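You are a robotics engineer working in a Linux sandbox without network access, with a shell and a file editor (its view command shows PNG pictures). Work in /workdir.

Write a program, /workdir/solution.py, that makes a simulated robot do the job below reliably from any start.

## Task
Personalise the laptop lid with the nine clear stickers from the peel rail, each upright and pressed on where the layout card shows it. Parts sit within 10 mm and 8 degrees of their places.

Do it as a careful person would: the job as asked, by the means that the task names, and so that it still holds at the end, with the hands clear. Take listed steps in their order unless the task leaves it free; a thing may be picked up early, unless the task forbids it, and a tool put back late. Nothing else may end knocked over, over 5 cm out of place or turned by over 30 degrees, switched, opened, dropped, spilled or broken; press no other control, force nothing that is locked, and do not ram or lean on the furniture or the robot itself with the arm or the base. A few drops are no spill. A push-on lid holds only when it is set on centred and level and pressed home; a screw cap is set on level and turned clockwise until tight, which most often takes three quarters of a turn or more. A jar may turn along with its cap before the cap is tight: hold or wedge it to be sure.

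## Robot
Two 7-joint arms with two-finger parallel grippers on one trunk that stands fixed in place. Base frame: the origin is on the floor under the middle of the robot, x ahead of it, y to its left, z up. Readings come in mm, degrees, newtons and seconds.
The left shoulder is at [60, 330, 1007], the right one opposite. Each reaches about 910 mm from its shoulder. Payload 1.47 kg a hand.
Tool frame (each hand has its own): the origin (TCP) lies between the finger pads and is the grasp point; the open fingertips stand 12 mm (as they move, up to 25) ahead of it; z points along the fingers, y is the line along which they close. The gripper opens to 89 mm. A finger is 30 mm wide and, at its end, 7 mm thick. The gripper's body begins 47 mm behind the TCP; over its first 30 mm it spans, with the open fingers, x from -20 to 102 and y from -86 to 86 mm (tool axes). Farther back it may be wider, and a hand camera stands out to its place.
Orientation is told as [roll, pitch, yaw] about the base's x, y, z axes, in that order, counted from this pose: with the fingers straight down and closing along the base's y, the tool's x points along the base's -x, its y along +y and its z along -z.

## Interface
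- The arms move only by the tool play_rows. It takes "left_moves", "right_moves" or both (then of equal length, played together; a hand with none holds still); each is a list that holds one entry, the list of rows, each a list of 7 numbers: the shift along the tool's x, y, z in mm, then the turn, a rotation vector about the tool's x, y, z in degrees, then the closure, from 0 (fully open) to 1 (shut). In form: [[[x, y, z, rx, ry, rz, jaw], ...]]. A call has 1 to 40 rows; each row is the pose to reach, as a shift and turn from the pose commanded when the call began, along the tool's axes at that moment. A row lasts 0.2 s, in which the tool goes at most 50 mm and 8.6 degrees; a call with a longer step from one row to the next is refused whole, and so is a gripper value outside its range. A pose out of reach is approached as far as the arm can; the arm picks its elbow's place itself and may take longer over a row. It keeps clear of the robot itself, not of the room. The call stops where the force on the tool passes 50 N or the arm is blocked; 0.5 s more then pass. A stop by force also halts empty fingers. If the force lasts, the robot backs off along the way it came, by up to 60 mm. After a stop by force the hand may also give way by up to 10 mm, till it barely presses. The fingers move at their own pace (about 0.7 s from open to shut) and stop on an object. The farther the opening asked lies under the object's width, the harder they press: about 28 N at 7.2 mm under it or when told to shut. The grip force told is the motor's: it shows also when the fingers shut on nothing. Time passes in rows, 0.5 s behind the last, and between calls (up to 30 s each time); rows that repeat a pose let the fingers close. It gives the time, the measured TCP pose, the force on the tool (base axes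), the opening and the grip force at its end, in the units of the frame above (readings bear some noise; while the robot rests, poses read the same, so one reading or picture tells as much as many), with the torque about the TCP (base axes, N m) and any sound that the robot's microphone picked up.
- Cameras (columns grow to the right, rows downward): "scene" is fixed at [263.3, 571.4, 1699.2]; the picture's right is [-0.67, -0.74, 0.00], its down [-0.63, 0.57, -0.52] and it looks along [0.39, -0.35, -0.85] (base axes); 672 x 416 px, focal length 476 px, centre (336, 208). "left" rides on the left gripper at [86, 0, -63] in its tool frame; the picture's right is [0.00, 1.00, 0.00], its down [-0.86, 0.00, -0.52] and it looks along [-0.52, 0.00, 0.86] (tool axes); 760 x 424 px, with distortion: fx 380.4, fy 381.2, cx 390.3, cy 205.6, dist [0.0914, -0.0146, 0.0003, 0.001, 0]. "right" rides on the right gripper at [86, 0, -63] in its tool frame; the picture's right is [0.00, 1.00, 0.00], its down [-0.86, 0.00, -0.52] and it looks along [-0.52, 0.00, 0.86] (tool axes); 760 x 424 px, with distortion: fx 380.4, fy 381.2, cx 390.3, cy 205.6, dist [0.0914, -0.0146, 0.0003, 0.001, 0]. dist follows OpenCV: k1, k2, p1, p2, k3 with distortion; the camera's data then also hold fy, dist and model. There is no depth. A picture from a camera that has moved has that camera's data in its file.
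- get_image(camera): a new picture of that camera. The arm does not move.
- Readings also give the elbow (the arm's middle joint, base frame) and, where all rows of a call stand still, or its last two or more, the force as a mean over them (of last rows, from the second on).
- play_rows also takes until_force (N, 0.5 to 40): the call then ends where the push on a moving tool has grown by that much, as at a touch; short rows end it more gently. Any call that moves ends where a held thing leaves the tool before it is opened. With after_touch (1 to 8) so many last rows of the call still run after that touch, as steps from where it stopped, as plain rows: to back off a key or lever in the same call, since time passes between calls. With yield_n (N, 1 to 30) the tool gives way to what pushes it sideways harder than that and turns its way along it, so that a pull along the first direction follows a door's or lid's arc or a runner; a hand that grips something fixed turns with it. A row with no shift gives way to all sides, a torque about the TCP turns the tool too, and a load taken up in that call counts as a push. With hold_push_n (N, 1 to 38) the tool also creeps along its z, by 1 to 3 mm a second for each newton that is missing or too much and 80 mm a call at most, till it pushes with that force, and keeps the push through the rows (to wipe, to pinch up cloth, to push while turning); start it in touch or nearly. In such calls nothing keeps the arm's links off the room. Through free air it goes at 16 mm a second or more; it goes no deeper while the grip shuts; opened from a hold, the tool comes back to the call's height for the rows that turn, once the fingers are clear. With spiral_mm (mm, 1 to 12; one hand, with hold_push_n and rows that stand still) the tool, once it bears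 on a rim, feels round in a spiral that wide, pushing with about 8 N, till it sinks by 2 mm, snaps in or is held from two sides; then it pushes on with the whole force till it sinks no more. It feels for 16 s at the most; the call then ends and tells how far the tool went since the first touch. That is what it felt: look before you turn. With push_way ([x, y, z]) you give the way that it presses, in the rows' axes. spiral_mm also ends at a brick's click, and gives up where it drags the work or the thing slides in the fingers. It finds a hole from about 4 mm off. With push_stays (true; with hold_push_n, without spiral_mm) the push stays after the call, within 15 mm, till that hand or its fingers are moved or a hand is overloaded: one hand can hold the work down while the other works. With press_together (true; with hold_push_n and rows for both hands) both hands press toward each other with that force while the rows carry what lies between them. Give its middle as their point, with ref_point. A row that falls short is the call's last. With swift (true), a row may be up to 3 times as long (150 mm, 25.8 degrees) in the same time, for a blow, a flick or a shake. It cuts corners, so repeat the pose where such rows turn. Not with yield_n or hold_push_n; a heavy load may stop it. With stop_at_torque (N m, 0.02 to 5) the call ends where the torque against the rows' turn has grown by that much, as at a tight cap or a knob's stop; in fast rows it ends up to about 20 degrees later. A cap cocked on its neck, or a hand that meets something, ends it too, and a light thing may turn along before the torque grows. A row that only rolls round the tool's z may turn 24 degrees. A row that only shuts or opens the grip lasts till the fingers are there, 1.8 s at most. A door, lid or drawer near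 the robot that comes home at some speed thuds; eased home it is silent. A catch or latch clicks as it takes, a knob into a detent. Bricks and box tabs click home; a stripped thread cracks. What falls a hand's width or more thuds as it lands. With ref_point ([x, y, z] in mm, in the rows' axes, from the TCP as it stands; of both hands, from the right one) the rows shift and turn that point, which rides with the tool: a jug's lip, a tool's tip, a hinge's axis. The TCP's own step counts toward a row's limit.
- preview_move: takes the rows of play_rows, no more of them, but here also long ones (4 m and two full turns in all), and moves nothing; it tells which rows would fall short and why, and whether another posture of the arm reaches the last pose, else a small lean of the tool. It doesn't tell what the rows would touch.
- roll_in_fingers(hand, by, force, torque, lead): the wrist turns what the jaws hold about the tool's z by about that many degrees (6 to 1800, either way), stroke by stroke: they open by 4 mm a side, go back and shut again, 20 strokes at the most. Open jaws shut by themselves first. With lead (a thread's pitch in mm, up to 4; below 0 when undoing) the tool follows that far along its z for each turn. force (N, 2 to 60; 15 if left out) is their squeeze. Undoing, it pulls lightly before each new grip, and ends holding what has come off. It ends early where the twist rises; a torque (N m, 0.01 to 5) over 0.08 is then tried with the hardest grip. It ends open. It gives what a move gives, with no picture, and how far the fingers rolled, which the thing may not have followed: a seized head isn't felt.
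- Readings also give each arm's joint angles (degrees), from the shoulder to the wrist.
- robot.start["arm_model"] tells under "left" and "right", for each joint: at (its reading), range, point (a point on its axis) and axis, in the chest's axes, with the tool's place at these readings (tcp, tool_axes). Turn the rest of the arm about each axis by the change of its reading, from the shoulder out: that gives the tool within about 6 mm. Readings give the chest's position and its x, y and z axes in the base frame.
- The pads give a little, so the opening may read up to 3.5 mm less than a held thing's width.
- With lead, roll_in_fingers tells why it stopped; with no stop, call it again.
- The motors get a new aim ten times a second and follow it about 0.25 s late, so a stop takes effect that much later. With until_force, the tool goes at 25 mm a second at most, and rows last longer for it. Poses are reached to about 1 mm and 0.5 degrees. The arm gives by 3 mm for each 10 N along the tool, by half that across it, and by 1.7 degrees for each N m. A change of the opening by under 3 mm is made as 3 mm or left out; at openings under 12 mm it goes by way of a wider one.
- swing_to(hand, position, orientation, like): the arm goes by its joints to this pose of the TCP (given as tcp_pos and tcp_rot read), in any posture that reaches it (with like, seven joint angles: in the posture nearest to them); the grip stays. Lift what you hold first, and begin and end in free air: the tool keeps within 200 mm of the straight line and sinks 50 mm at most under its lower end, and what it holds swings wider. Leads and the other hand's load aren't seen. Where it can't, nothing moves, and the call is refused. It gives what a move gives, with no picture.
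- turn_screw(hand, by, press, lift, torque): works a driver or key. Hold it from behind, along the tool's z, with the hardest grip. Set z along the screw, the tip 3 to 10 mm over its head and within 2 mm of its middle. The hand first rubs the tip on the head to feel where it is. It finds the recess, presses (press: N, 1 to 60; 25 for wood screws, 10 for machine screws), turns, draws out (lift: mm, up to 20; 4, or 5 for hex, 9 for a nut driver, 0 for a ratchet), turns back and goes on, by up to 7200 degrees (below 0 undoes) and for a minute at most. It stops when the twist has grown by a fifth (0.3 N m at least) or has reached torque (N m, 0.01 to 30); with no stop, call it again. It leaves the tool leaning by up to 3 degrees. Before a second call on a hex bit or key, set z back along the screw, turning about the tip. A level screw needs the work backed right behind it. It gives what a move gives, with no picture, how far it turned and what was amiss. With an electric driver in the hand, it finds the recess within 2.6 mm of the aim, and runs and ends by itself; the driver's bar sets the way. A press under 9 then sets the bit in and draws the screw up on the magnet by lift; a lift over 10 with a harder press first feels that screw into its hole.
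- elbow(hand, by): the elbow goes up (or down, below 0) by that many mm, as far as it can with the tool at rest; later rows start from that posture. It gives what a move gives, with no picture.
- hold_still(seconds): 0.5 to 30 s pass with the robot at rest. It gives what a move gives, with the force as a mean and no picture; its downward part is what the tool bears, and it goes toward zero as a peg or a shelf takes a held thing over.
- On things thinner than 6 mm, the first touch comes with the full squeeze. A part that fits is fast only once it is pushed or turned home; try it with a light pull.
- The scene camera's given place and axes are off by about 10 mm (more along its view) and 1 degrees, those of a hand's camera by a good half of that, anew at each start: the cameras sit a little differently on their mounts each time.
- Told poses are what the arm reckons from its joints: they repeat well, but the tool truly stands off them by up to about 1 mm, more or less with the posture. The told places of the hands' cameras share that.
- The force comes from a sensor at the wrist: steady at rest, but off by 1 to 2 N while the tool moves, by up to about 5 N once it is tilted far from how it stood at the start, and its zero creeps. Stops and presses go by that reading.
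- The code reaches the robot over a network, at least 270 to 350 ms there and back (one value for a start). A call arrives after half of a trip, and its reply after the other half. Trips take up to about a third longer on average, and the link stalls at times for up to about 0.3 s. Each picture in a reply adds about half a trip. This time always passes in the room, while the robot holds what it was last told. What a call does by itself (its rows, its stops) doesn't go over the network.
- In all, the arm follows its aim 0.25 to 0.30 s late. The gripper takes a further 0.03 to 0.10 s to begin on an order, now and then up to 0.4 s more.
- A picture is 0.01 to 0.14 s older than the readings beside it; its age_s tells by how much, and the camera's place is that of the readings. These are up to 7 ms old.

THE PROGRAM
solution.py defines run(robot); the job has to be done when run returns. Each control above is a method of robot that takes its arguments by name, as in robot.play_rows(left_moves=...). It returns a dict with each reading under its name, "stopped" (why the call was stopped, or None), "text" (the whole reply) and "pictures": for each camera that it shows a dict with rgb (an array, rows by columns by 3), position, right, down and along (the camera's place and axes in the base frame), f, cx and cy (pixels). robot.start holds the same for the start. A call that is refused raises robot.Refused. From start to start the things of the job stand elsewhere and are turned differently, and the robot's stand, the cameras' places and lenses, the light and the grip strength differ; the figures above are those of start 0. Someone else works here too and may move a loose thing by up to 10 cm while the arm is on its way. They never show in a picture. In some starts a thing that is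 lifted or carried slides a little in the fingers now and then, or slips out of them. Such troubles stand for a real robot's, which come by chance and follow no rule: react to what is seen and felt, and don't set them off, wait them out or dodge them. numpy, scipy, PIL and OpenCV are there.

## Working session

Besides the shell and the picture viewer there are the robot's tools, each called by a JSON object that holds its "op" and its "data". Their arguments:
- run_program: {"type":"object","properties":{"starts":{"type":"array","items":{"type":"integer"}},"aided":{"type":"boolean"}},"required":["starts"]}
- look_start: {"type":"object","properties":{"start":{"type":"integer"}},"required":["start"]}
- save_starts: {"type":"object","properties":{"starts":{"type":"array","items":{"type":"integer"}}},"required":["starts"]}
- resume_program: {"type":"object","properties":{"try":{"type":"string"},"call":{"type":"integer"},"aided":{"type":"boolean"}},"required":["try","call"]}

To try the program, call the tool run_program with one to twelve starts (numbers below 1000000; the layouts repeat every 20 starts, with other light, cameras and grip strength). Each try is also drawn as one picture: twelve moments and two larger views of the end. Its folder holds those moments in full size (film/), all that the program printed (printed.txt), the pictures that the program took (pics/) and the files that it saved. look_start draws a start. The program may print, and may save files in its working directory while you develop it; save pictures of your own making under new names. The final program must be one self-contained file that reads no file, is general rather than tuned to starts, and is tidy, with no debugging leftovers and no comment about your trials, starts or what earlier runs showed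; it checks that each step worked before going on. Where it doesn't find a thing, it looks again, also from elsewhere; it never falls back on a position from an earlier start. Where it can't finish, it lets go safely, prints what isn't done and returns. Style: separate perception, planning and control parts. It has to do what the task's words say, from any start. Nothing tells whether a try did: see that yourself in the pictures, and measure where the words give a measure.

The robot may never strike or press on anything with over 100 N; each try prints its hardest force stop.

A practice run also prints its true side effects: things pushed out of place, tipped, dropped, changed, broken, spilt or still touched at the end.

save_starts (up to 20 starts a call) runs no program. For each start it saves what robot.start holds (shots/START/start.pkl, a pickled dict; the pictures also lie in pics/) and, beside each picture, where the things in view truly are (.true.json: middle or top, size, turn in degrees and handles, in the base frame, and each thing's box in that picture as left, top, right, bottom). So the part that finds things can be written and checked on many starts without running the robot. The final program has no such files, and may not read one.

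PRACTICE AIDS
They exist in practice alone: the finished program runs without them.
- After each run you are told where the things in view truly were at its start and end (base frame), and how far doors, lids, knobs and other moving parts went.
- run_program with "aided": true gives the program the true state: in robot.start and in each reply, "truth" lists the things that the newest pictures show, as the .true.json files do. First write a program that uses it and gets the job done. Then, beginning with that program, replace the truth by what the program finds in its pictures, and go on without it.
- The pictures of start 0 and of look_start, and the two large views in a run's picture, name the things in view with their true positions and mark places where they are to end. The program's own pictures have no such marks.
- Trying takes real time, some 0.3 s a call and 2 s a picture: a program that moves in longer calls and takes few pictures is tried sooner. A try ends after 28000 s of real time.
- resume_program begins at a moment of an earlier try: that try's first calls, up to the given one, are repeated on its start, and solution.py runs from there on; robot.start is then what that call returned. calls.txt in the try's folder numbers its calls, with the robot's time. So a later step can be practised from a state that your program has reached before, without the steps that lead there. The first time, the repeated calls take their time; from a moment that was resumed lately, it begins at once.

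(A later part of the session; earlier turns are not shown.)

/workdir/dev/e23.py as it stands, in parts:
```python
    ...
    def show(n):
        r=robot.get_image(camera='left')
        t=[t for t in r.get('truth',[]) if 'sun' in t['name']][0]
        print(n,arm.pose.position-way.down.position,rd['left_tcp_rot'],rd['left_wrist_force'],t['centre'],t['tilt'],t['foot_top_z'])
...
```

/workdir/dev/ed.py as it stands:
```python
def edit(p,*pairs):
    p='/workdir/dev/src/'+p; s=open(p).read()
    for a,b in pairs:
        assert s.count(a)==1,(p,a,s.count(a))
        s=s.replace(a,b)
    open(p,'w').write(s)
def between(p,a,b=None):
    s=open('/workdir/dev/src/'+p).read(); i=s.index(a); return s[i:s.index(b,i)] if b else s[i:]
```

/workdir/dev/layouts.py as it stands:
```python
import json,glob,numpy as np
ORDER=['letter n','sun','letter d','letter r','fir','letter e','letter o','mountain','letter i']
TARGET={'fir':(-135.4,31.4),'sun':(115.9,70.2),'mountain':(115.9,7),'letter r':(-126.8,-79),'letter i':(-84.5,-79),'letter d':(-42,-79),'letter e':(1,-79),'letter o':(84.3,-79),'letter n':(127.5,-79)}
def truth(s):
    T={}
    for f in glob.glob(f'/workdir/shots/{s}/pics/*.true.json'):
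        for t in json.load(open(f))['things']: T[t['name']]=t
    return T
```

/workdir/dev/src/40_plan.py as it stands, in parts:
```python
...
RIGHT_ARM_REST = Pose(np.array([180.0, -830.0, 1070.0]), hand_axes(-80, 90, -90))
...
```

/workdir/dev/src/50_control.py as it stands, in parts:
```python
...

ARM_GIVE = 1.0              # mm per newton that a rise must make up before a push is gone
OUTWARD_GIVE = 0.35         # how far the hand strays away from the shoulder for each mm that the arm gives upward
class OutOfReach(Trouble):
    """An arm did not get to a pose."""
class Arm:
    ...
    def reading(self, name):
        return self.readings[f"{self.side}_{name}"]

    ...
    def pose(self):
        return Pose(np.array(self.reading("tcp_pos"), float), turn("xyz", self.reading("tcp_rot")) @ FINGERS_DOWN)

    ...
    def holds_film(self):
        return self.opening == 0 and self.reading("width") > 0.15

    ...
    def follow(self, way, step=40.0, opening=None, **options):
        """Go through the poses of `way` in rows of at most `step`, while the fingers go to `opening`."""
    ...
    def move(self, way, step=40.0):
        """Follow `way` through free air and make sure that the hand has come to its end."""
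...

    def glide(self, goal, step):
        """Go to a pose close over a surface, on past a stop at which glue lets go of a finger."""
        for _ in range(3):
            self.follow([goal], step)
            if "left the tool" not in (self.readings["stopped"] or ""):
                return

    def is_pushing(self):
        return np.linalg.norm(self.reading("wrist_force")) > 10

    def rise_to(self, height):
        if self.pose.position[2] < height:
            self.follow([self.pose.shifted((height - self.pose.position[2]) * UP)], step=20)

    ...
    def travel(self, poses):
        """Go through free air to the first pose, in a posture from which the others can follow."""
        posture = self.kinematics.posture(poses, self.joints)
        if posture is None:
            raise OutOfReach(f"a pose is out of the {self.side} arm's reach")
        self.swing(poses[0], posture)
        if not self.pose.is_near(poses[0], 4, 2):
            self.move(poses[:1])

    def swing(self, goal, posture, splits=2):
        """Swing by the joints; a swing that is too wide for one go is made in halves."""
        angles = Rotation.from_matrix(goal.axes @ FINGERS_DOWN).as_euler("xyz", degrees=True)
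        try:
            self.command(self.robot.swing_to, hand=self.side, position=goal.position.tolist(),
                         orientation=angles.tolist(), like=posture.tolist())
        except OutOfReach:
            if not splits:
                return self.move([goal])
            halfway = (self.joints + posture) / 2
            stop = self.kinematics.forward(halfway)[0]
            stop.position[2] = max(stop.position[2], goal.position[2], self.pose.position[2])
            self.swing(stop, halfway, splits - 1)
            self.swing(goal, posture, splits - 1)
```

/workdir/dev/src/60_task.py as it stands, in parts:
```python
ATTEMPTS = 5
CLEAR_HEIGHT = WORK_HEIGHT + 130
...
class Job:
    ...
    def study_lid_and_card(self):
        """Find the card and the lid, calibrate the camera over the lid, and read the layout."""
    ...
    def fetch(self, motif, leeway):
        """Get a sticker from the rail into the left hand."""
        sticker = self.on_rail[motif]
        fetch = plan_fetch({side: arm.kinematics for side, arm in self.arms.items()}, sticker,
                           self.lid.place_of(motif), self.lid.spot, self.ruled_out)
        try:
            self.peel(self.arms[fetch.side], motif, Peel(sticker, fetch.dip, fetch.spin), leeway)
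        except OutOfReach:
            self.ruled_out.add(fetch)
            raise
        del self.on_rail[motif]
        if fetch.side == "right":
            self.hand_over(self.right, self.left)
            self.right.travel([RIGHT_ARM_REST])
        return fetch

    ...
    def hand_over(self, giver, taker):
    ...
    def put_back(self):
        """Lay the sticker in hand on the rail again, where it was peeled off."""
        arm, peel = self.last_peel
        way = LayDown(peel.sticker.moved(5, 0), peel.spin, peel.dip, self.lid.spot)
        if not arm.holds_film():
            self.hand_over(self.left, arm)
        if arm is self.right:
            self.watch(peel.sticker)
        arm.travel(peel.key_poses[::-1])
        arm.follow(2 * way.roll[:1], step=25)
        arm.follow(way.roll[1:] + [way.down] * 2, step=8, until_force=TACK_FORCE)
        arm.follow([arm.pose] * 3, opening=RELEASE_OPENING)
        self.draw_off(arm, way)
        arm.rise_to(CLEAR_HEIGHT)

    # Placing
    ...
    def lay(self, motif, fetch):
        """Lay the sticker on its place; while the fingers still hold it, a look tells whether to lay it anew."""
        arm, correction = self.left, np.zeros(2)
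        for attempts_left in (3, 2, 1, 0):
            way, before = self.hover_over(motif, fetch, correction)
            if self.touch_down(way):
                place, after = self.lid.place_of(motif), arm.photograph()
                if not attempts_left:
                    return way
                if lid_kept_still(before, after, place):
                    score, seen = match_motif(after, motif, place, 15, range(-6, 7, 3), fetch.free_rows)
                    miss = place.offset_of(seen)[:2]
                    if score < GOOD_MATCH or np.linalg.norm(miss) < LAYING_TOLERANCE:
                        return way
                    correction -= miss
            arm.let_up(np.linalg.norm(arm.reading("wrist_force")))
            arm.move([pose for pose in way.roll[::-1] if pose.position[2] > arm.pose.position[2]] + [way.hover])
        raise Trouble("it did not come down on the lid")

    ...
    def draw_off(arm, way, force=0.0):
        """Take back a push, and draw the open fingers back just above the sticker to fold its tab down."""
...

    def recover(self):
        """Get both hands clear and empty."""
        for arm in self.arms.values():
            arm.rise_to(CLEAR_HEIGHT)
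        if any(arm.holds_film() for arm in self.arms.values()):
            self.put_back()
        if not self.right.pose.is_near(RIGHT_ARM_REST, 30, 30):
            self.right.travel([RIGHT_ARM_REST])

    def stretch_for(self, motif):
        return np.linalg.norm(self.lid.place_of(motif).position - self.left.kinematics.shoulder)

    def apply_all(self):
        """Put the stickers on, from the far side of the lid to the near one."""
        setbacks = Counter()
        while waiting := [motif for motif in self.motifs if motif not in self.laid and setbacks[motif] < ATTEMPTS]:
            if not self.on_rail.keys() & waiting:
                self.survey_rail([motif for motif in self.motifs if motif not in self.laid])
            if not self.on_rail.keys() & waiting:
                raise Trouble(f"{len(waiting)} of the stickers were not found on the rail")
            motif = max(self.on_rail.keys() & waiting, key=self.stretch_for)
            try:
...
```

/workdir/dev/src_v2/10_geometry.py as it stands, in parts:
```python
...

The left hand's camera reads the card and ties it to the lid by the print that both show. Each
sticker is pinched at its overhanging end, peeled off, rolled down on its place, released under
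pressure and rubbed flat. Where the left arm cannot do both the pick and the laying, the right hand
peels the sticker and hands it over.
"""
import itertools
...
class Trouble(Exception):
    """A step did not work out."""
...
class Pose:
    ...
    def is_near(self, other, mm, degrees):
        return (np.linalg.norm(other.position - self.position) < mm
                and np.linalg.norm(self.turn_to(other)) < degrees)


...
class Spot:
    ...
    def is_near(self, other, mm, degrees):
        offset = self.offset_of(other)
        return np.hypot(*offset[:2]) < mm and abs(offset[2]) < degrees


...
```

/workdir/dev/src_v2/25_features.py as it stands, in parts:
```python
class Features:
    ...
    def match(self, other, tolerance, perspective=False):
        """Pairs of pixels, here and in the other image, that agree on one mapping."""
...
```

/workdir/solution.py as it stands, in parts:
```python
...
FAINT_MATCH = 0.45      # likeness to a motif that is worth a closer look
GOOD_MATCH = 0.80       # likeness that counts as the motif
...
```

View /workdir/runs/066_start304/film.png

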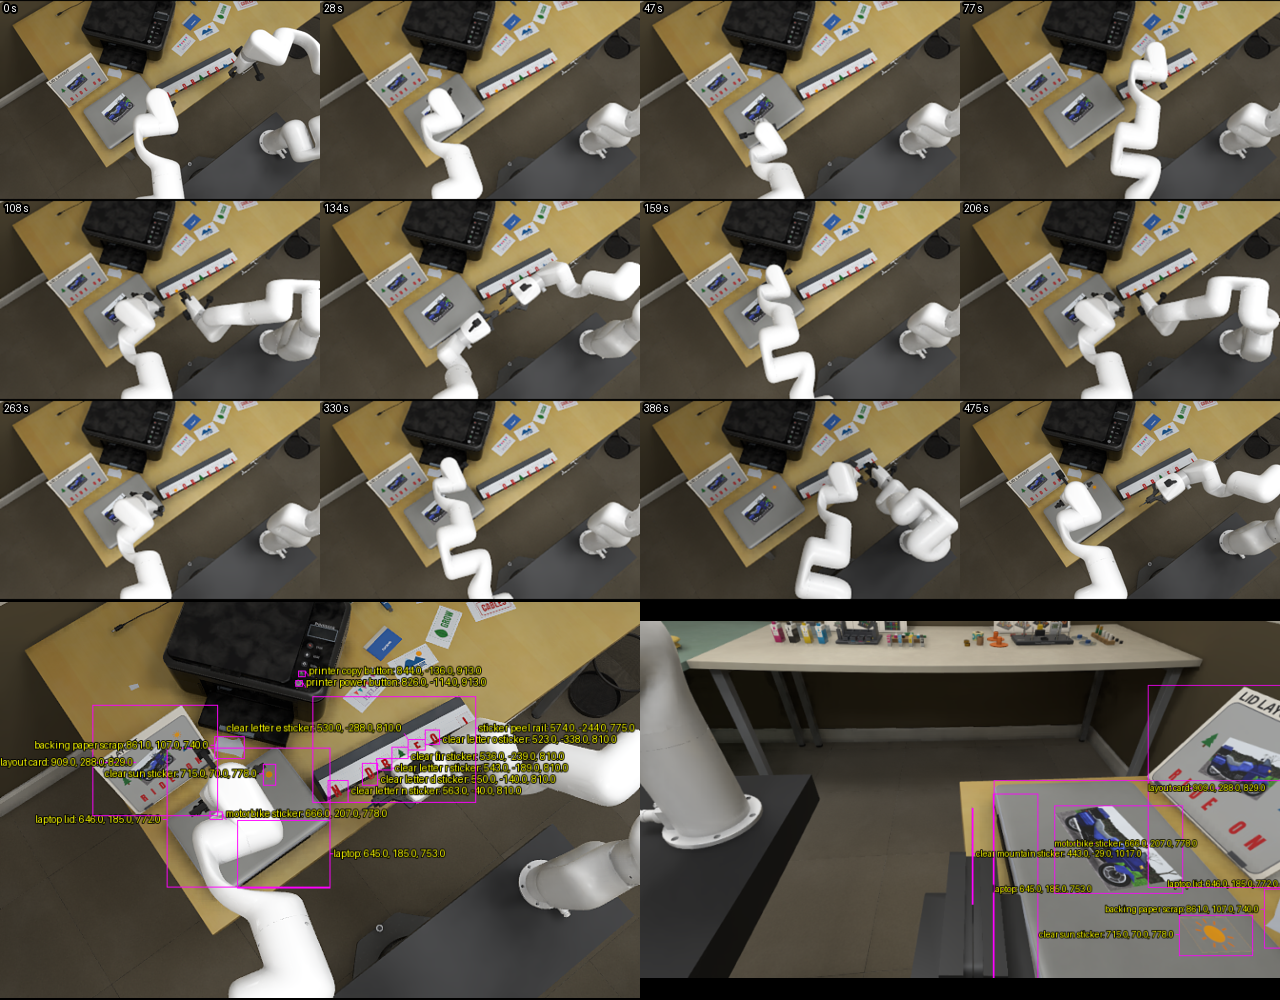

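```bash
cd /workdir/runs; grep -c REFUSED 05[0-9]*/printed.txt 038*/printed.txt | grep -v ':0'; grep -h REFUSED 056*/printed.txt 05[0-5]*/printed.txt | cut -c1-140 | head -30
cd /workdir/dev && python3 - <<'E'
from ed import edit,between
edit('50_control.py',('''        if not self.pose.is_near(poses[0], 4, 2):
            self.move(poses[:1])
''','''        if not self.pose.is_near(poses[0], 4, 2):
            self.creep(poses[0])
'''),('return self.move([goal])','return self.creep(goal)'),
('''    def glide(self''','''    def creep(self, goal):
        """Go straight and slowly to a pose, where the way may not be free."""
        self.follow([goal] * 2, until_force=BUMP_FORCE)
        if not self.pose.is_near(goal, 4, 2):
            raise OutOfReach(f"the {self.side} hand was held up on its way")

    def glide(self'''),
('np.linalg.norm(self.reading("wrist_force")) > 10','np.linalg.norm(self.reading("wrist_force")) > BUMP_FORCE'),
('ARM_GIVE = 1.0 ','BUMP_FORCE = 10.0           # from here on, a force on a hand in free air means that it has met something\nARM_GIVE = 1.0 '))
edit('60_task.py',('''            self.hand_over(self.left, arm)
        if arm is self.right:
''','''            self.hand_over(self.left, arm)
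        if arm is self.right:
            arm.travel([RIGHT_ARM_REST])
'''))
E
```

```text
055_start307/printed.txt:3
055_start310/printed.txt:3
055_start313/printed.txt:2
055_start315/printed.txt:1
055_start317/printed.txt:2
055_start319/printed.txt:2
055_start329/printed.txt:2
056_start317/printed.txt:1
056_start321/printed.txt:2
056_start322/printed.txt:2
056_start323/printed.txt:1
056_start326/printed.txt:4
056_start329/printed.txt:4
##   REFUSED call 196 swing_to right [ -15.    1.  -12.  132.   67.  106. -138.] it found no way there; nothing moved
##   REFUSED call 44 swing_to right [ -15.    1.  -12.  132.   67.  106. -138.] it found no way there; nothing moved
##   REFUSED call 86 swing_to right [ -15.    1.  -12.  132.   67.  106. -138.] it found no way there; nothing moved
##   REFUSED call 43 swing_to right [ -15.    1.  -12.  132.   67.  106. -138.] it found no way there; nothing moved
##   REFUSED call 86 swing_to right [ -15.    1.  -12.  132.   67.  106. -138.] it found no way there; nothing moved
##   REFUSED call 88 swing_to right [ -15.    1.  -12.  132.   67.  106. -138.] it found no way there; nothing moved
##   REFUSED call 43 swing_to right [ -15.    1.  -12.  132.   67.  106. -138.] it found no way there; nothing moved
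##   REFUSED call 44 swing_to right [ -15.    1.  -12.  132.   67.  106. -138.] it found no way there; nothing moved
##   REFUSED call 86 swing_to right [ -15.    1.  -12.  132.   67.  106. -138.] it found no way there; nothing moved
##   REFUSED call 86 swing_to right [   1.   -2.   -8.  135.  -47.   60. -122.] it found no way there; nothing moved
##   REFUSED call 83 swing_to left [ 10.   3.  -4. 115.  -0.  56.  98.] it found no way there; nothing moved
##   REFUSED call 559 swing_to left [ -2.  -8.   9. 133.  -1.  41.  99.] it found no way there; nothing moved
##   REFUSED call 568 swing_to left [ 39.  10.  -1. 121. 147.  13. 118.] it found no way there; nothing moved
##   REFUSED call 569 swing_to left [ 39.  10.  -1. 121. 147.  13. 118.] it found no way there; nothing moved
##   REFUSED call 84 swing_to right [ -15.    1.  -12.  132.   67.  106. -138.] it found no way there; nothing moved
##   REFUSED call 84 swing_to right [   0.    0.   -1.  134.  -27.   65. -136.] it found no way there; nothing moved
##   REFUSED call 208 swing_to right [ -15.    1.  -12.  132.   67.  106. -138.] it found no way there; nothing moved
##   REFUSED call 83 swing_to right [ -15.    1.  -12.  132.   67.  106. -138.] it found no way there; nothing moved
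##   REFUSED call 83 swing_to right [   4.    0.   -5.  135.  -23.   68. -137.] it found no way there; nothing moved
##   REFUSED call 263 swing_to right [ -15.    1.  -12.  132.   67.  106. -138.] it found no way there; nothing moved
##   REFUSED call 43 swing_to right [ -15.    1.  -12.  132.   67.  106. -138.] it found no way there; nothing moved
##   REFUSED call 85 swing_to right [ -15.    1.  -12.  132.   67.  106. -138.] it found no way there; nothing moved
##   REFUSED call 204 swing_to left [-0. 31. -5. 77.  3. 67. 84.] it found no way there; nothing moved
##   REFUSED call 43 swing_to right [ -15.    1.  -12.  132.   67.  106. -138.] it found no way there; nothing moved
##   REFUSED call 195 swing_to right [ -15.    1.  -12.  132.   67.  106. -138.] it found no way there; nothing moved
##   REFUSED call 80 swing_to left [  6.  11.  -6. 113.   2.  36. -92.] it found no way there; nothing moved
##   REFUSED call 112 swing_to right [ -15.    1.  -12.  132.   67.  106. -138.] it found no way there; nothing moved
##   REFUSED call 83 swing_to left [  9.   3.  -4. 116.  -0.  56.  97.] it found no way there; nothing moved
##   REFUSED call 256 swing_to left [  4.  -9.   2. 134.  -2.  41.  99.] it found no way there; nothing moved
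```

```bash
cd /workdir/dev && python3 - <<'E'
from ed import edit,between
edit('60_task.py',(between('60_task.py','    def recover(self):','    def stretch_for'),'''    def recover(self):
        """Get both hands clear and empty."""
        for _ in range(ATTEMPTS):
            self.lift_hands()
            if not any(arm.holds_film() for arm in self.arms.values()):
                return self.rest_right_arm()
            try:
                self.put_back()
            except Trouble as trouble:
                print(f"Setback on the way back to the rail: {trouble}.")
        raise Trouble("the sticker in hand could not be put back on the rail")

    def lift_hands(self):
        for arm in self.arms.values():
            arm.rise_to(CLEAR_HEIGHT)

    def rest_right_arm(self):
        if not self.right.pose.is_near(RIGHT_ARM_REST, 30, 30):
            self.right.travel([RIGHT_ARM_REST])

'''),
('''        self.draw_off(arm, way)
        arm.rise_to(CLEAR_HEIGHT)
''','''        self.draw_off(arm, way)
'''),
('            arm.travel([RIGHT_ARM_REST])\n','            self.rest_right_arm()\n'),
('''            self.hand_over(self.right, self.left)
            self.right.travel([RIGHT_ARM_REST])
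''','''            self.hand_over(self.right, self.left)
            self.rest_right_arm()
'''),
('''            self.right.travel([RIGHT_ARM_REST])
            self.study_lid_and_card()''','''            self.rest_right_arm()
            self.study_lid_and_card()'''),
('''        for arm in self.arms.values():
            arm.rise_to(CLEAR_HEIGHT)
        if not self.laid:''','''        self.lift_hands()
        if not self.laid:'''))
E
cd /workdir/runs; grep -H '##   see lay' 0[3-6]*/printed.txt | python3 -c "
import sys,re
import numpy as np
R=[]
for l in sys.stdin:
    m=re.match(r'(\S+)/printed.txt:##   see lay (.*?) (-?[\d.]+) \[(.*)\]',l); v=[float(x) for x in m[4].split()]
    R.append(v+[float(m[3])])
    if np.hypot(v[0],v[1])>4.5 or abs(v[2])>=3 or float(m[3])<0.8: print(m[1],m[2],m[3],v)
R=np.array(R); print(len(R),R.mean(0),R.std(0))
" | tail -50
```

```text
055_start317 letter o 0.85 [0.2, -0.0, -3.0]
055_start317 letter d 0.84 [-0.4, -0.1, 3.0]
055_start317 letter e 0.82 [-0.4, -0.0, -3.0]
055_start319 sun 0.74 [0.6, 0.5, -3.0]
055_start319 fir 0.84 [0.3, 1.2, -3.0]
055_start319 mountain 0.71 [-0.5, 0.6, -6.0]
055_start319 letter r 0.79 [-0.5, 1.1, 3.0]
055_start319 letter n 0.84 [0.9, -0.9, 3.0]
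055_start319 letter o 0.83 [-0.1, 0.1, -3.0]
055_start319 letter e 0.8 [-1.1, -0.2, -3.0]
055_start329 letter r 0.95 [-0.1, 0.5, 6.0]
055_start329 letter d 0.93 [-0.1, 0.4, 3.0]
056_start312 sun 0.87 [2.3, -2.7, -3.0]
056_start312 fir 0.74 [2.3, -0.7, 6.0]
056_start312 mountain 0.69 [1.0, -0.7, -6.0]
056_start312 letter n 0.84 [0.8, -1.4, 6.0]
056_start312 letter r 0.85 [0.8, -2.1, 6.0]
056_start312 letter e 0.8 [-0.6, 0.8, -3.0]
056_start317 sun 0.74 [0.5, 0.5, 0.0]
056_start317 fir 0.76 [2.7, -2.3, 6.0]
056_start317 mountain 0.54 [-0.2, -0.8, -6.0]
056_start317 letter r 0.82 [-0.4, -1.4, 6.0]
056_start317 letter n 0.84 [1.0, -1.3, 6.0]
056_start317 letter e 0.81 [-0.4, -0.7, -3.0]
056_start321 sun 0.76 [0.5, -0.2, -3.0]
056_start321 fir 0.75 [1.3, 1.2, 0.0]
056_start321 letter r 0.9 [-0.9, 0.4, 3.0]
056_start321 letter e 0.87 [-0.7, -1.5, -3.0]
056_start322 fir 0.8 [1.9, -2.3, 6.0]
056_start322 letter n 0.86 [1.3, -2.7, 6.0]
056_start322 letter o 0.86 [1.0, 0.6, -3.0]
056_start322 letter e 0.89 [-0.1, 0.1, -3.0]
056_start322 letter d 0.9 [0.2, -2.0, 3.0]
056_start322 letter r 0.89 [-0.2, -1.5, 3.0]
056_start323 mountain 0.86 [0.1, 0.5, -6.0]
056_start323 letter o 0.88 [-0.6, 0.6, -3.0]
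056_start323 letter d 0.89 [0.1, -1.6, 3.0]
056_start323 letter e 0.85 [-1.2, 0.1, -6.0]
056_start326 sun 0.78 [1.5, 1.8, -3.0]
056_start326 letter n 0.89 [0.3, -2.9, 6.0]
056_start326 letter o 0.86 [0.3, 3.7, 3.0]
056_start326 letter r 0.88 [-0.3, -3.1, 6.0]
056_start329 letter r 0.93 [-1.6, 0.2, 6.0]
062_start333 sun 0.67 [-0.3, -2.8, 6.0]
066_start304 sun 0.78 [-0.8, -2.1, -3.0]
066_start315 fir 0.85 [2.1, -0.9, -3.0]
066_start315 mountain 0.88 [-1.4, -1.1, 3.0]
066_start315 letter r 0.88 [-1.4, 0.3, 3.0]
066_start315 letter n 0.88 [-1.4, -0.9, 3.0]
232 [ 0.09827586 -0.65732759  0.          0.8662931 ] [1.01391038 1.29665941 3.25099454 0.07547585]
```

```bash
cd /workdir/dev && python3 - <<'E'
from ed import edit,between
edit('60_task.py',('if score < GOOD_MATCH or np.linalg.norm(miss)','if score < FAINT_MATCH or np.linalg.norm(miss)'))
edit('10_geometry.py',(between('10_geometry.py',"The left hand's camera reads",'"""\nimport'),
'''The left hand's camera reads the card and ties it to the lid by the print that both show. Each
sticker is pinched at its overhanging end, peeled off, rolled down on its place, let go and rubbed
flat. Where the left arm cannot do both the peeling and the laying, the right hand peels the
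sticker and hands it over. After a setback, a sticker in hand goes back on the rail.
'''))
E
./mk2.sh && cd /workdir && awk 'length>120{print FILENAME": "FNR}' solution.py; python3 -m pyflakes solution.py 2>/dev/null; python3 - <<'E'
import re,ast
s=open('/workdir/solution.py').read()
t=ast.parse(s)
names=[n.name for n in ast.walk(t) if isinstance(n,(ast.FunctionDef,ast.ClassDef))]+re.findall(r'^([A-Z_]+) =',s,re.M)+re.findall(r'self\.(\w+)',s)
for n in sorted(set(names)):
    if len(re.findall(r'\b'+n+r'\b',s))<2 and not n.startswith('__'): print('unused',n)
E
sed -n '/^ATTEMPTS/,$p' solution.py | sed -n '85,260p'
```

```text
unused run
                if rough:
                    lefts = [rough[0].offset_of(spot)[1] for spot in rough]
                    views = [self.look(choices) for choices in rail_views(rough[0], max(lefts), min(lefts))]
                    self.on_rail = max(measure_row(views, motifs, rough[0]), self.on_rail, key=len)
            except Trouble:
                continue
            if len(self.on_rail) == len(motifs):
                return

    def track_lid(self, picture, reach=120):
        """Take over the lid's place from a picture; tells whether the picture showed it."""
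        spot = self.lid.locate(picture, reach)
        if spot is not None and not spot.is_near(self.lid.spot, 1.5, 0.7):
            self.lid.spot = spot
        return spot is not None

    def search_lid(self):
        if not any(self.track_lid(self.look(choices), 220) for choices in lid_views(self.lid.spot.position)):
            raise Trouble("the lid was not found again")

    def unconfirmed(self, motifs):
        """Those stickers that no look, from here or from other sides, shows lying at their places."""
        missing = list(motifs)

        def tick_off(picture):
            self.track_lid(picture)
            missing[:] = [motif for motif in missing if not lies_in_place(picture, motif, self.lid.place_of(motif))]

        tick_off(self.left.photograph())
        for motif in motifs:
            for choices in lid_views(self.lid.place_of(motif).position):
                if motif in missing:
                    tick_off(self.look(choices))
        return missing

    # Fetching

    def fetch(self, motif, leeway):
        """Get a sticker from the rail into the left hand."""
        sticker = self.on_rail[motif]
        fetch = plan_fetch({side: arm.kinematics for side, arm in self.arms.items()}, sticker,
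                           self.lid.place_of(motif), self.lid.spot, self.ruled_out)
        try:
            self.peel(self.arms[fetch.side], motif, Peel(sticker, fetch.dip, fetch.spin), leeway)
        except OutOfReach:
            self.ruled_out.add(fetch)
            raise
        del self.on_rail[motif]
        if fetch.side == "right":
            self.hand_over(self.right, self.left)
            self.rest_right_arm()
        return fetch

    def watch(self, sticker):
        """Take the left hand to where it sees a sticker on the rail and is out of the right hand's way."""
        self.left.set_opening(FULL_OPENING)
        self.left.travel([self.left.first_reachable(views_of(sticker.position, 340, sticker.heading - 75, 60, 10))])

    def peel(self, arm, motif, way, leeway):
        """Pinch the sticker and lift it off the rail, if a last look shows it within `leeway` of its spot."""
        sticker = way.sticker
        if arm is self.right:
            self.watch(sticker)
        arm.set_opening(PINCH_OPENING)
        arm.travel(way.key_poses)
        arm.move([way.ready])
        score, seen = match_motif(self.left.photograph(), motif, sticker, 14)
        if score < GOOD_MATCH - 0.02 * leeway or not seen.is_near(sticker, leeway, 1):
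            raise Trouble("it no longer lies where it was seen")
        arm.move(way.approach)
        arm.set_opening(0)
        self.last_peel = arm, way
        arm.move(way.lift)
        if not arm.holds_film():
            raise Trouble("the fingers missed it")

    def hand_over(self, giver, taker):
        (giver_back, give), (taker_back, take) = meeting_poses(giver.side), meeting_poses(taker.side)
        left_is_further_in = self.left.pose.position[1] < -self.right.pose.position[1]
        for arm in (self.left, self.right) if left_is_further_in else (self.right, self.left):
            arm.travel(meeting_poses(arm.side))
        giver.move([give])
        for opening in (PINCH_OPENING, 60, FULL_OPENING):
            if not giver.holds_film():
                raise Trouble(f"it slipped out of the {giver.side} hand")
            taker.set_opening(opening)
            taker.move([take, take], step=25)
            taker.set_opening(0)
            if taker.holds_film():
                giver.set_opening(PINCH_OPENING)
                return giver.move([giver_back], step=15)
            taker.set_opening(opening)
            taker.move([taker_back])
        raise Trouble(f"the {taker.side} hand missed it")

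    def put_back(self):
        """Lay the sticker in hand on the rail again, where it was peeled off."""
        arm, peel = self.last_peel
        way = LayDown(peel.sticker.moved(5, 0), peel.spin, peel.dip, self.lid.spot)
        if not arm.holds_film():
            self.hand_over(self.left, arm)
        if arm is self.right:
            self.rest_right_arm()
            self.watch(peel.sticker)
        arm.travel(peel.key_poses[::-1])
        arm.follow(2 * way.roll[:1], step=25)
        arm.follow(way.roll[1:] + [way.down] * 2, step=8, until_force=TACK_FORCE)
        arm.follow([arm.pose] * 3, opening=RELEASE_OPENING)
        self.draw_off(arm, way)

    # Placing

    def plan_laying(self, motif, fetch, correction):
        lying, spin = fetch.laying(self.lid.place_of(motif).moved(*correction))
        way = plan_lay_down(self.left.kinematics, lying, spin, LAY_DIPS + MAKESHIFT_LAY_DIPS, self.lid.spot)
        if way is None:
            raise Trouble("its place is out of reach")
        return way

    def hover_over(self, motif, fetch, correction=(0, 0)):
        """Bring the hand over a sticker's place, with looks at the lid; gives the way down and the last picture."""
        arm = self.left
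        for _ in range(ATTEMPTS):
            lid, way = self.lid.spot, self.plan_laying(motif, fetch, correction)
            arm.travel(way.key_poses)
            if not self.track_lid(arm.photograph()):
                self.search_lid()
            elif self.lid.spot.is_near(lid, 10, 4):
                arm.move([way.hover])
                picture = arm.photograph()
                self.track_lid(picture)
                if self.lid.spot is lid:
                    return way, picture
                arm.rise_to(way.outlook.position[2])
        raise Trouble("the lid does not keep still")

    def touch_down(self, way):
        """Roll the sticker down and press its fold on; tells whether the hand got there."""
        arm = self.left
        if not arm.holds_film():
            raise Trouble("it slipped out of the fingers")
        arm.move(2 * way.roll[:1])
        arm.follow(way.roll[1:], step=8, until_force=TACK_FORCE)
        if arm.pose.is_near(way.down, 12, 3):
            arm.press(TACK_FORCE if way.pins else LIGHT_FORCE)
        return arm.pose.is_near(way.down, 9, 3)

    def lay(self, motif, fetch):
        """Lay the sticker on its place; while the fingers still hold it, a look tells whether to lay it anew."""
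        arm, correction = self.left, np.zeros(2)
        for attempts_left in (3, 2, 1, 0):
            way, before = self.hover_over(motif, fetch, correction)
            if self.touch_down(way):
                place, after = self.lid.place_of(motif), arm.photograph()
                if not attempts_left:
                    return way
                if lid_kept_still(before, after, place):
                    score, seen = match_motif(after, motif, place, 15, range(-6, 7, 3), fetch.free_rows)
                    miss = place.offset_of(seen)[:2]
                    if score < FAINT_MATCH or np.linalg.norm(miss) < LAYING_TOLERANCE:
                        return way
                    correction -= miss
            arm.let_up(np.linalg.norm(arm.reading("wrist_force")))
            arm.move([pose for pose in way.roll[::-1] if pose.position[2] > arm.pose.position[2]] + [way.hover])
        raise Trouble("it did not come down on the lid")

    def release(self, way):
        """Open under a light push, and stick the sticker fast with the leading finger if that lands on it."""
        arm, force = self.left, LIGHT_FORCE
        arm.press(force, [arm.pose] * 5, opening=RELEASE_OPENING)
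        if way.pins:
            arm.press(force := RUB_FORCE)
        self.draw_off(arm, way, force)

    @staticmethod
    def draw_off(arm, way, force=0.0):
```

```bash
cd /workdir/dev && rm -rf src_v3 && cp -r src src_v3 && cat > meas.py <<'E'
"""usage: paste 'truly, at the end' lines on stdin"""
import sys,re,numpy as np
from layouts import TARGET
for l in sys.stdin:
    T={m[1].replace('clear ','').replace(' sticker',''):(np.array(eval(m[2])),float(m[3])) for m in re.finditer(r'([a-z ]+?) middle (\[[^\]]*\]), turned (-?[\d.]+) degrees',l.split(':',1)[1].replace('; ',';'))}
    T={k.strip():v for k,v in T.items()}
    c,yaw=T['laptop']; a=np.radians(yaw-90); up=np.array([np.cos(a),np.sin(a)]); right=np.array([up[1],-up[0]]); o=[]
    for k,(r,u) in TARGET.items():
        if k not in T: o.append(k+':?'); continue
        p,y=T[k]; o.append(f"{k.split()[-1][:3]}:{np.linalg.norm(p[:2]-c[:2]-r*right-u*up):.0f}/{(y-yaw+180+180)%360-180:.0f}")
    print(*o)
E
```

```text
(no output)
```

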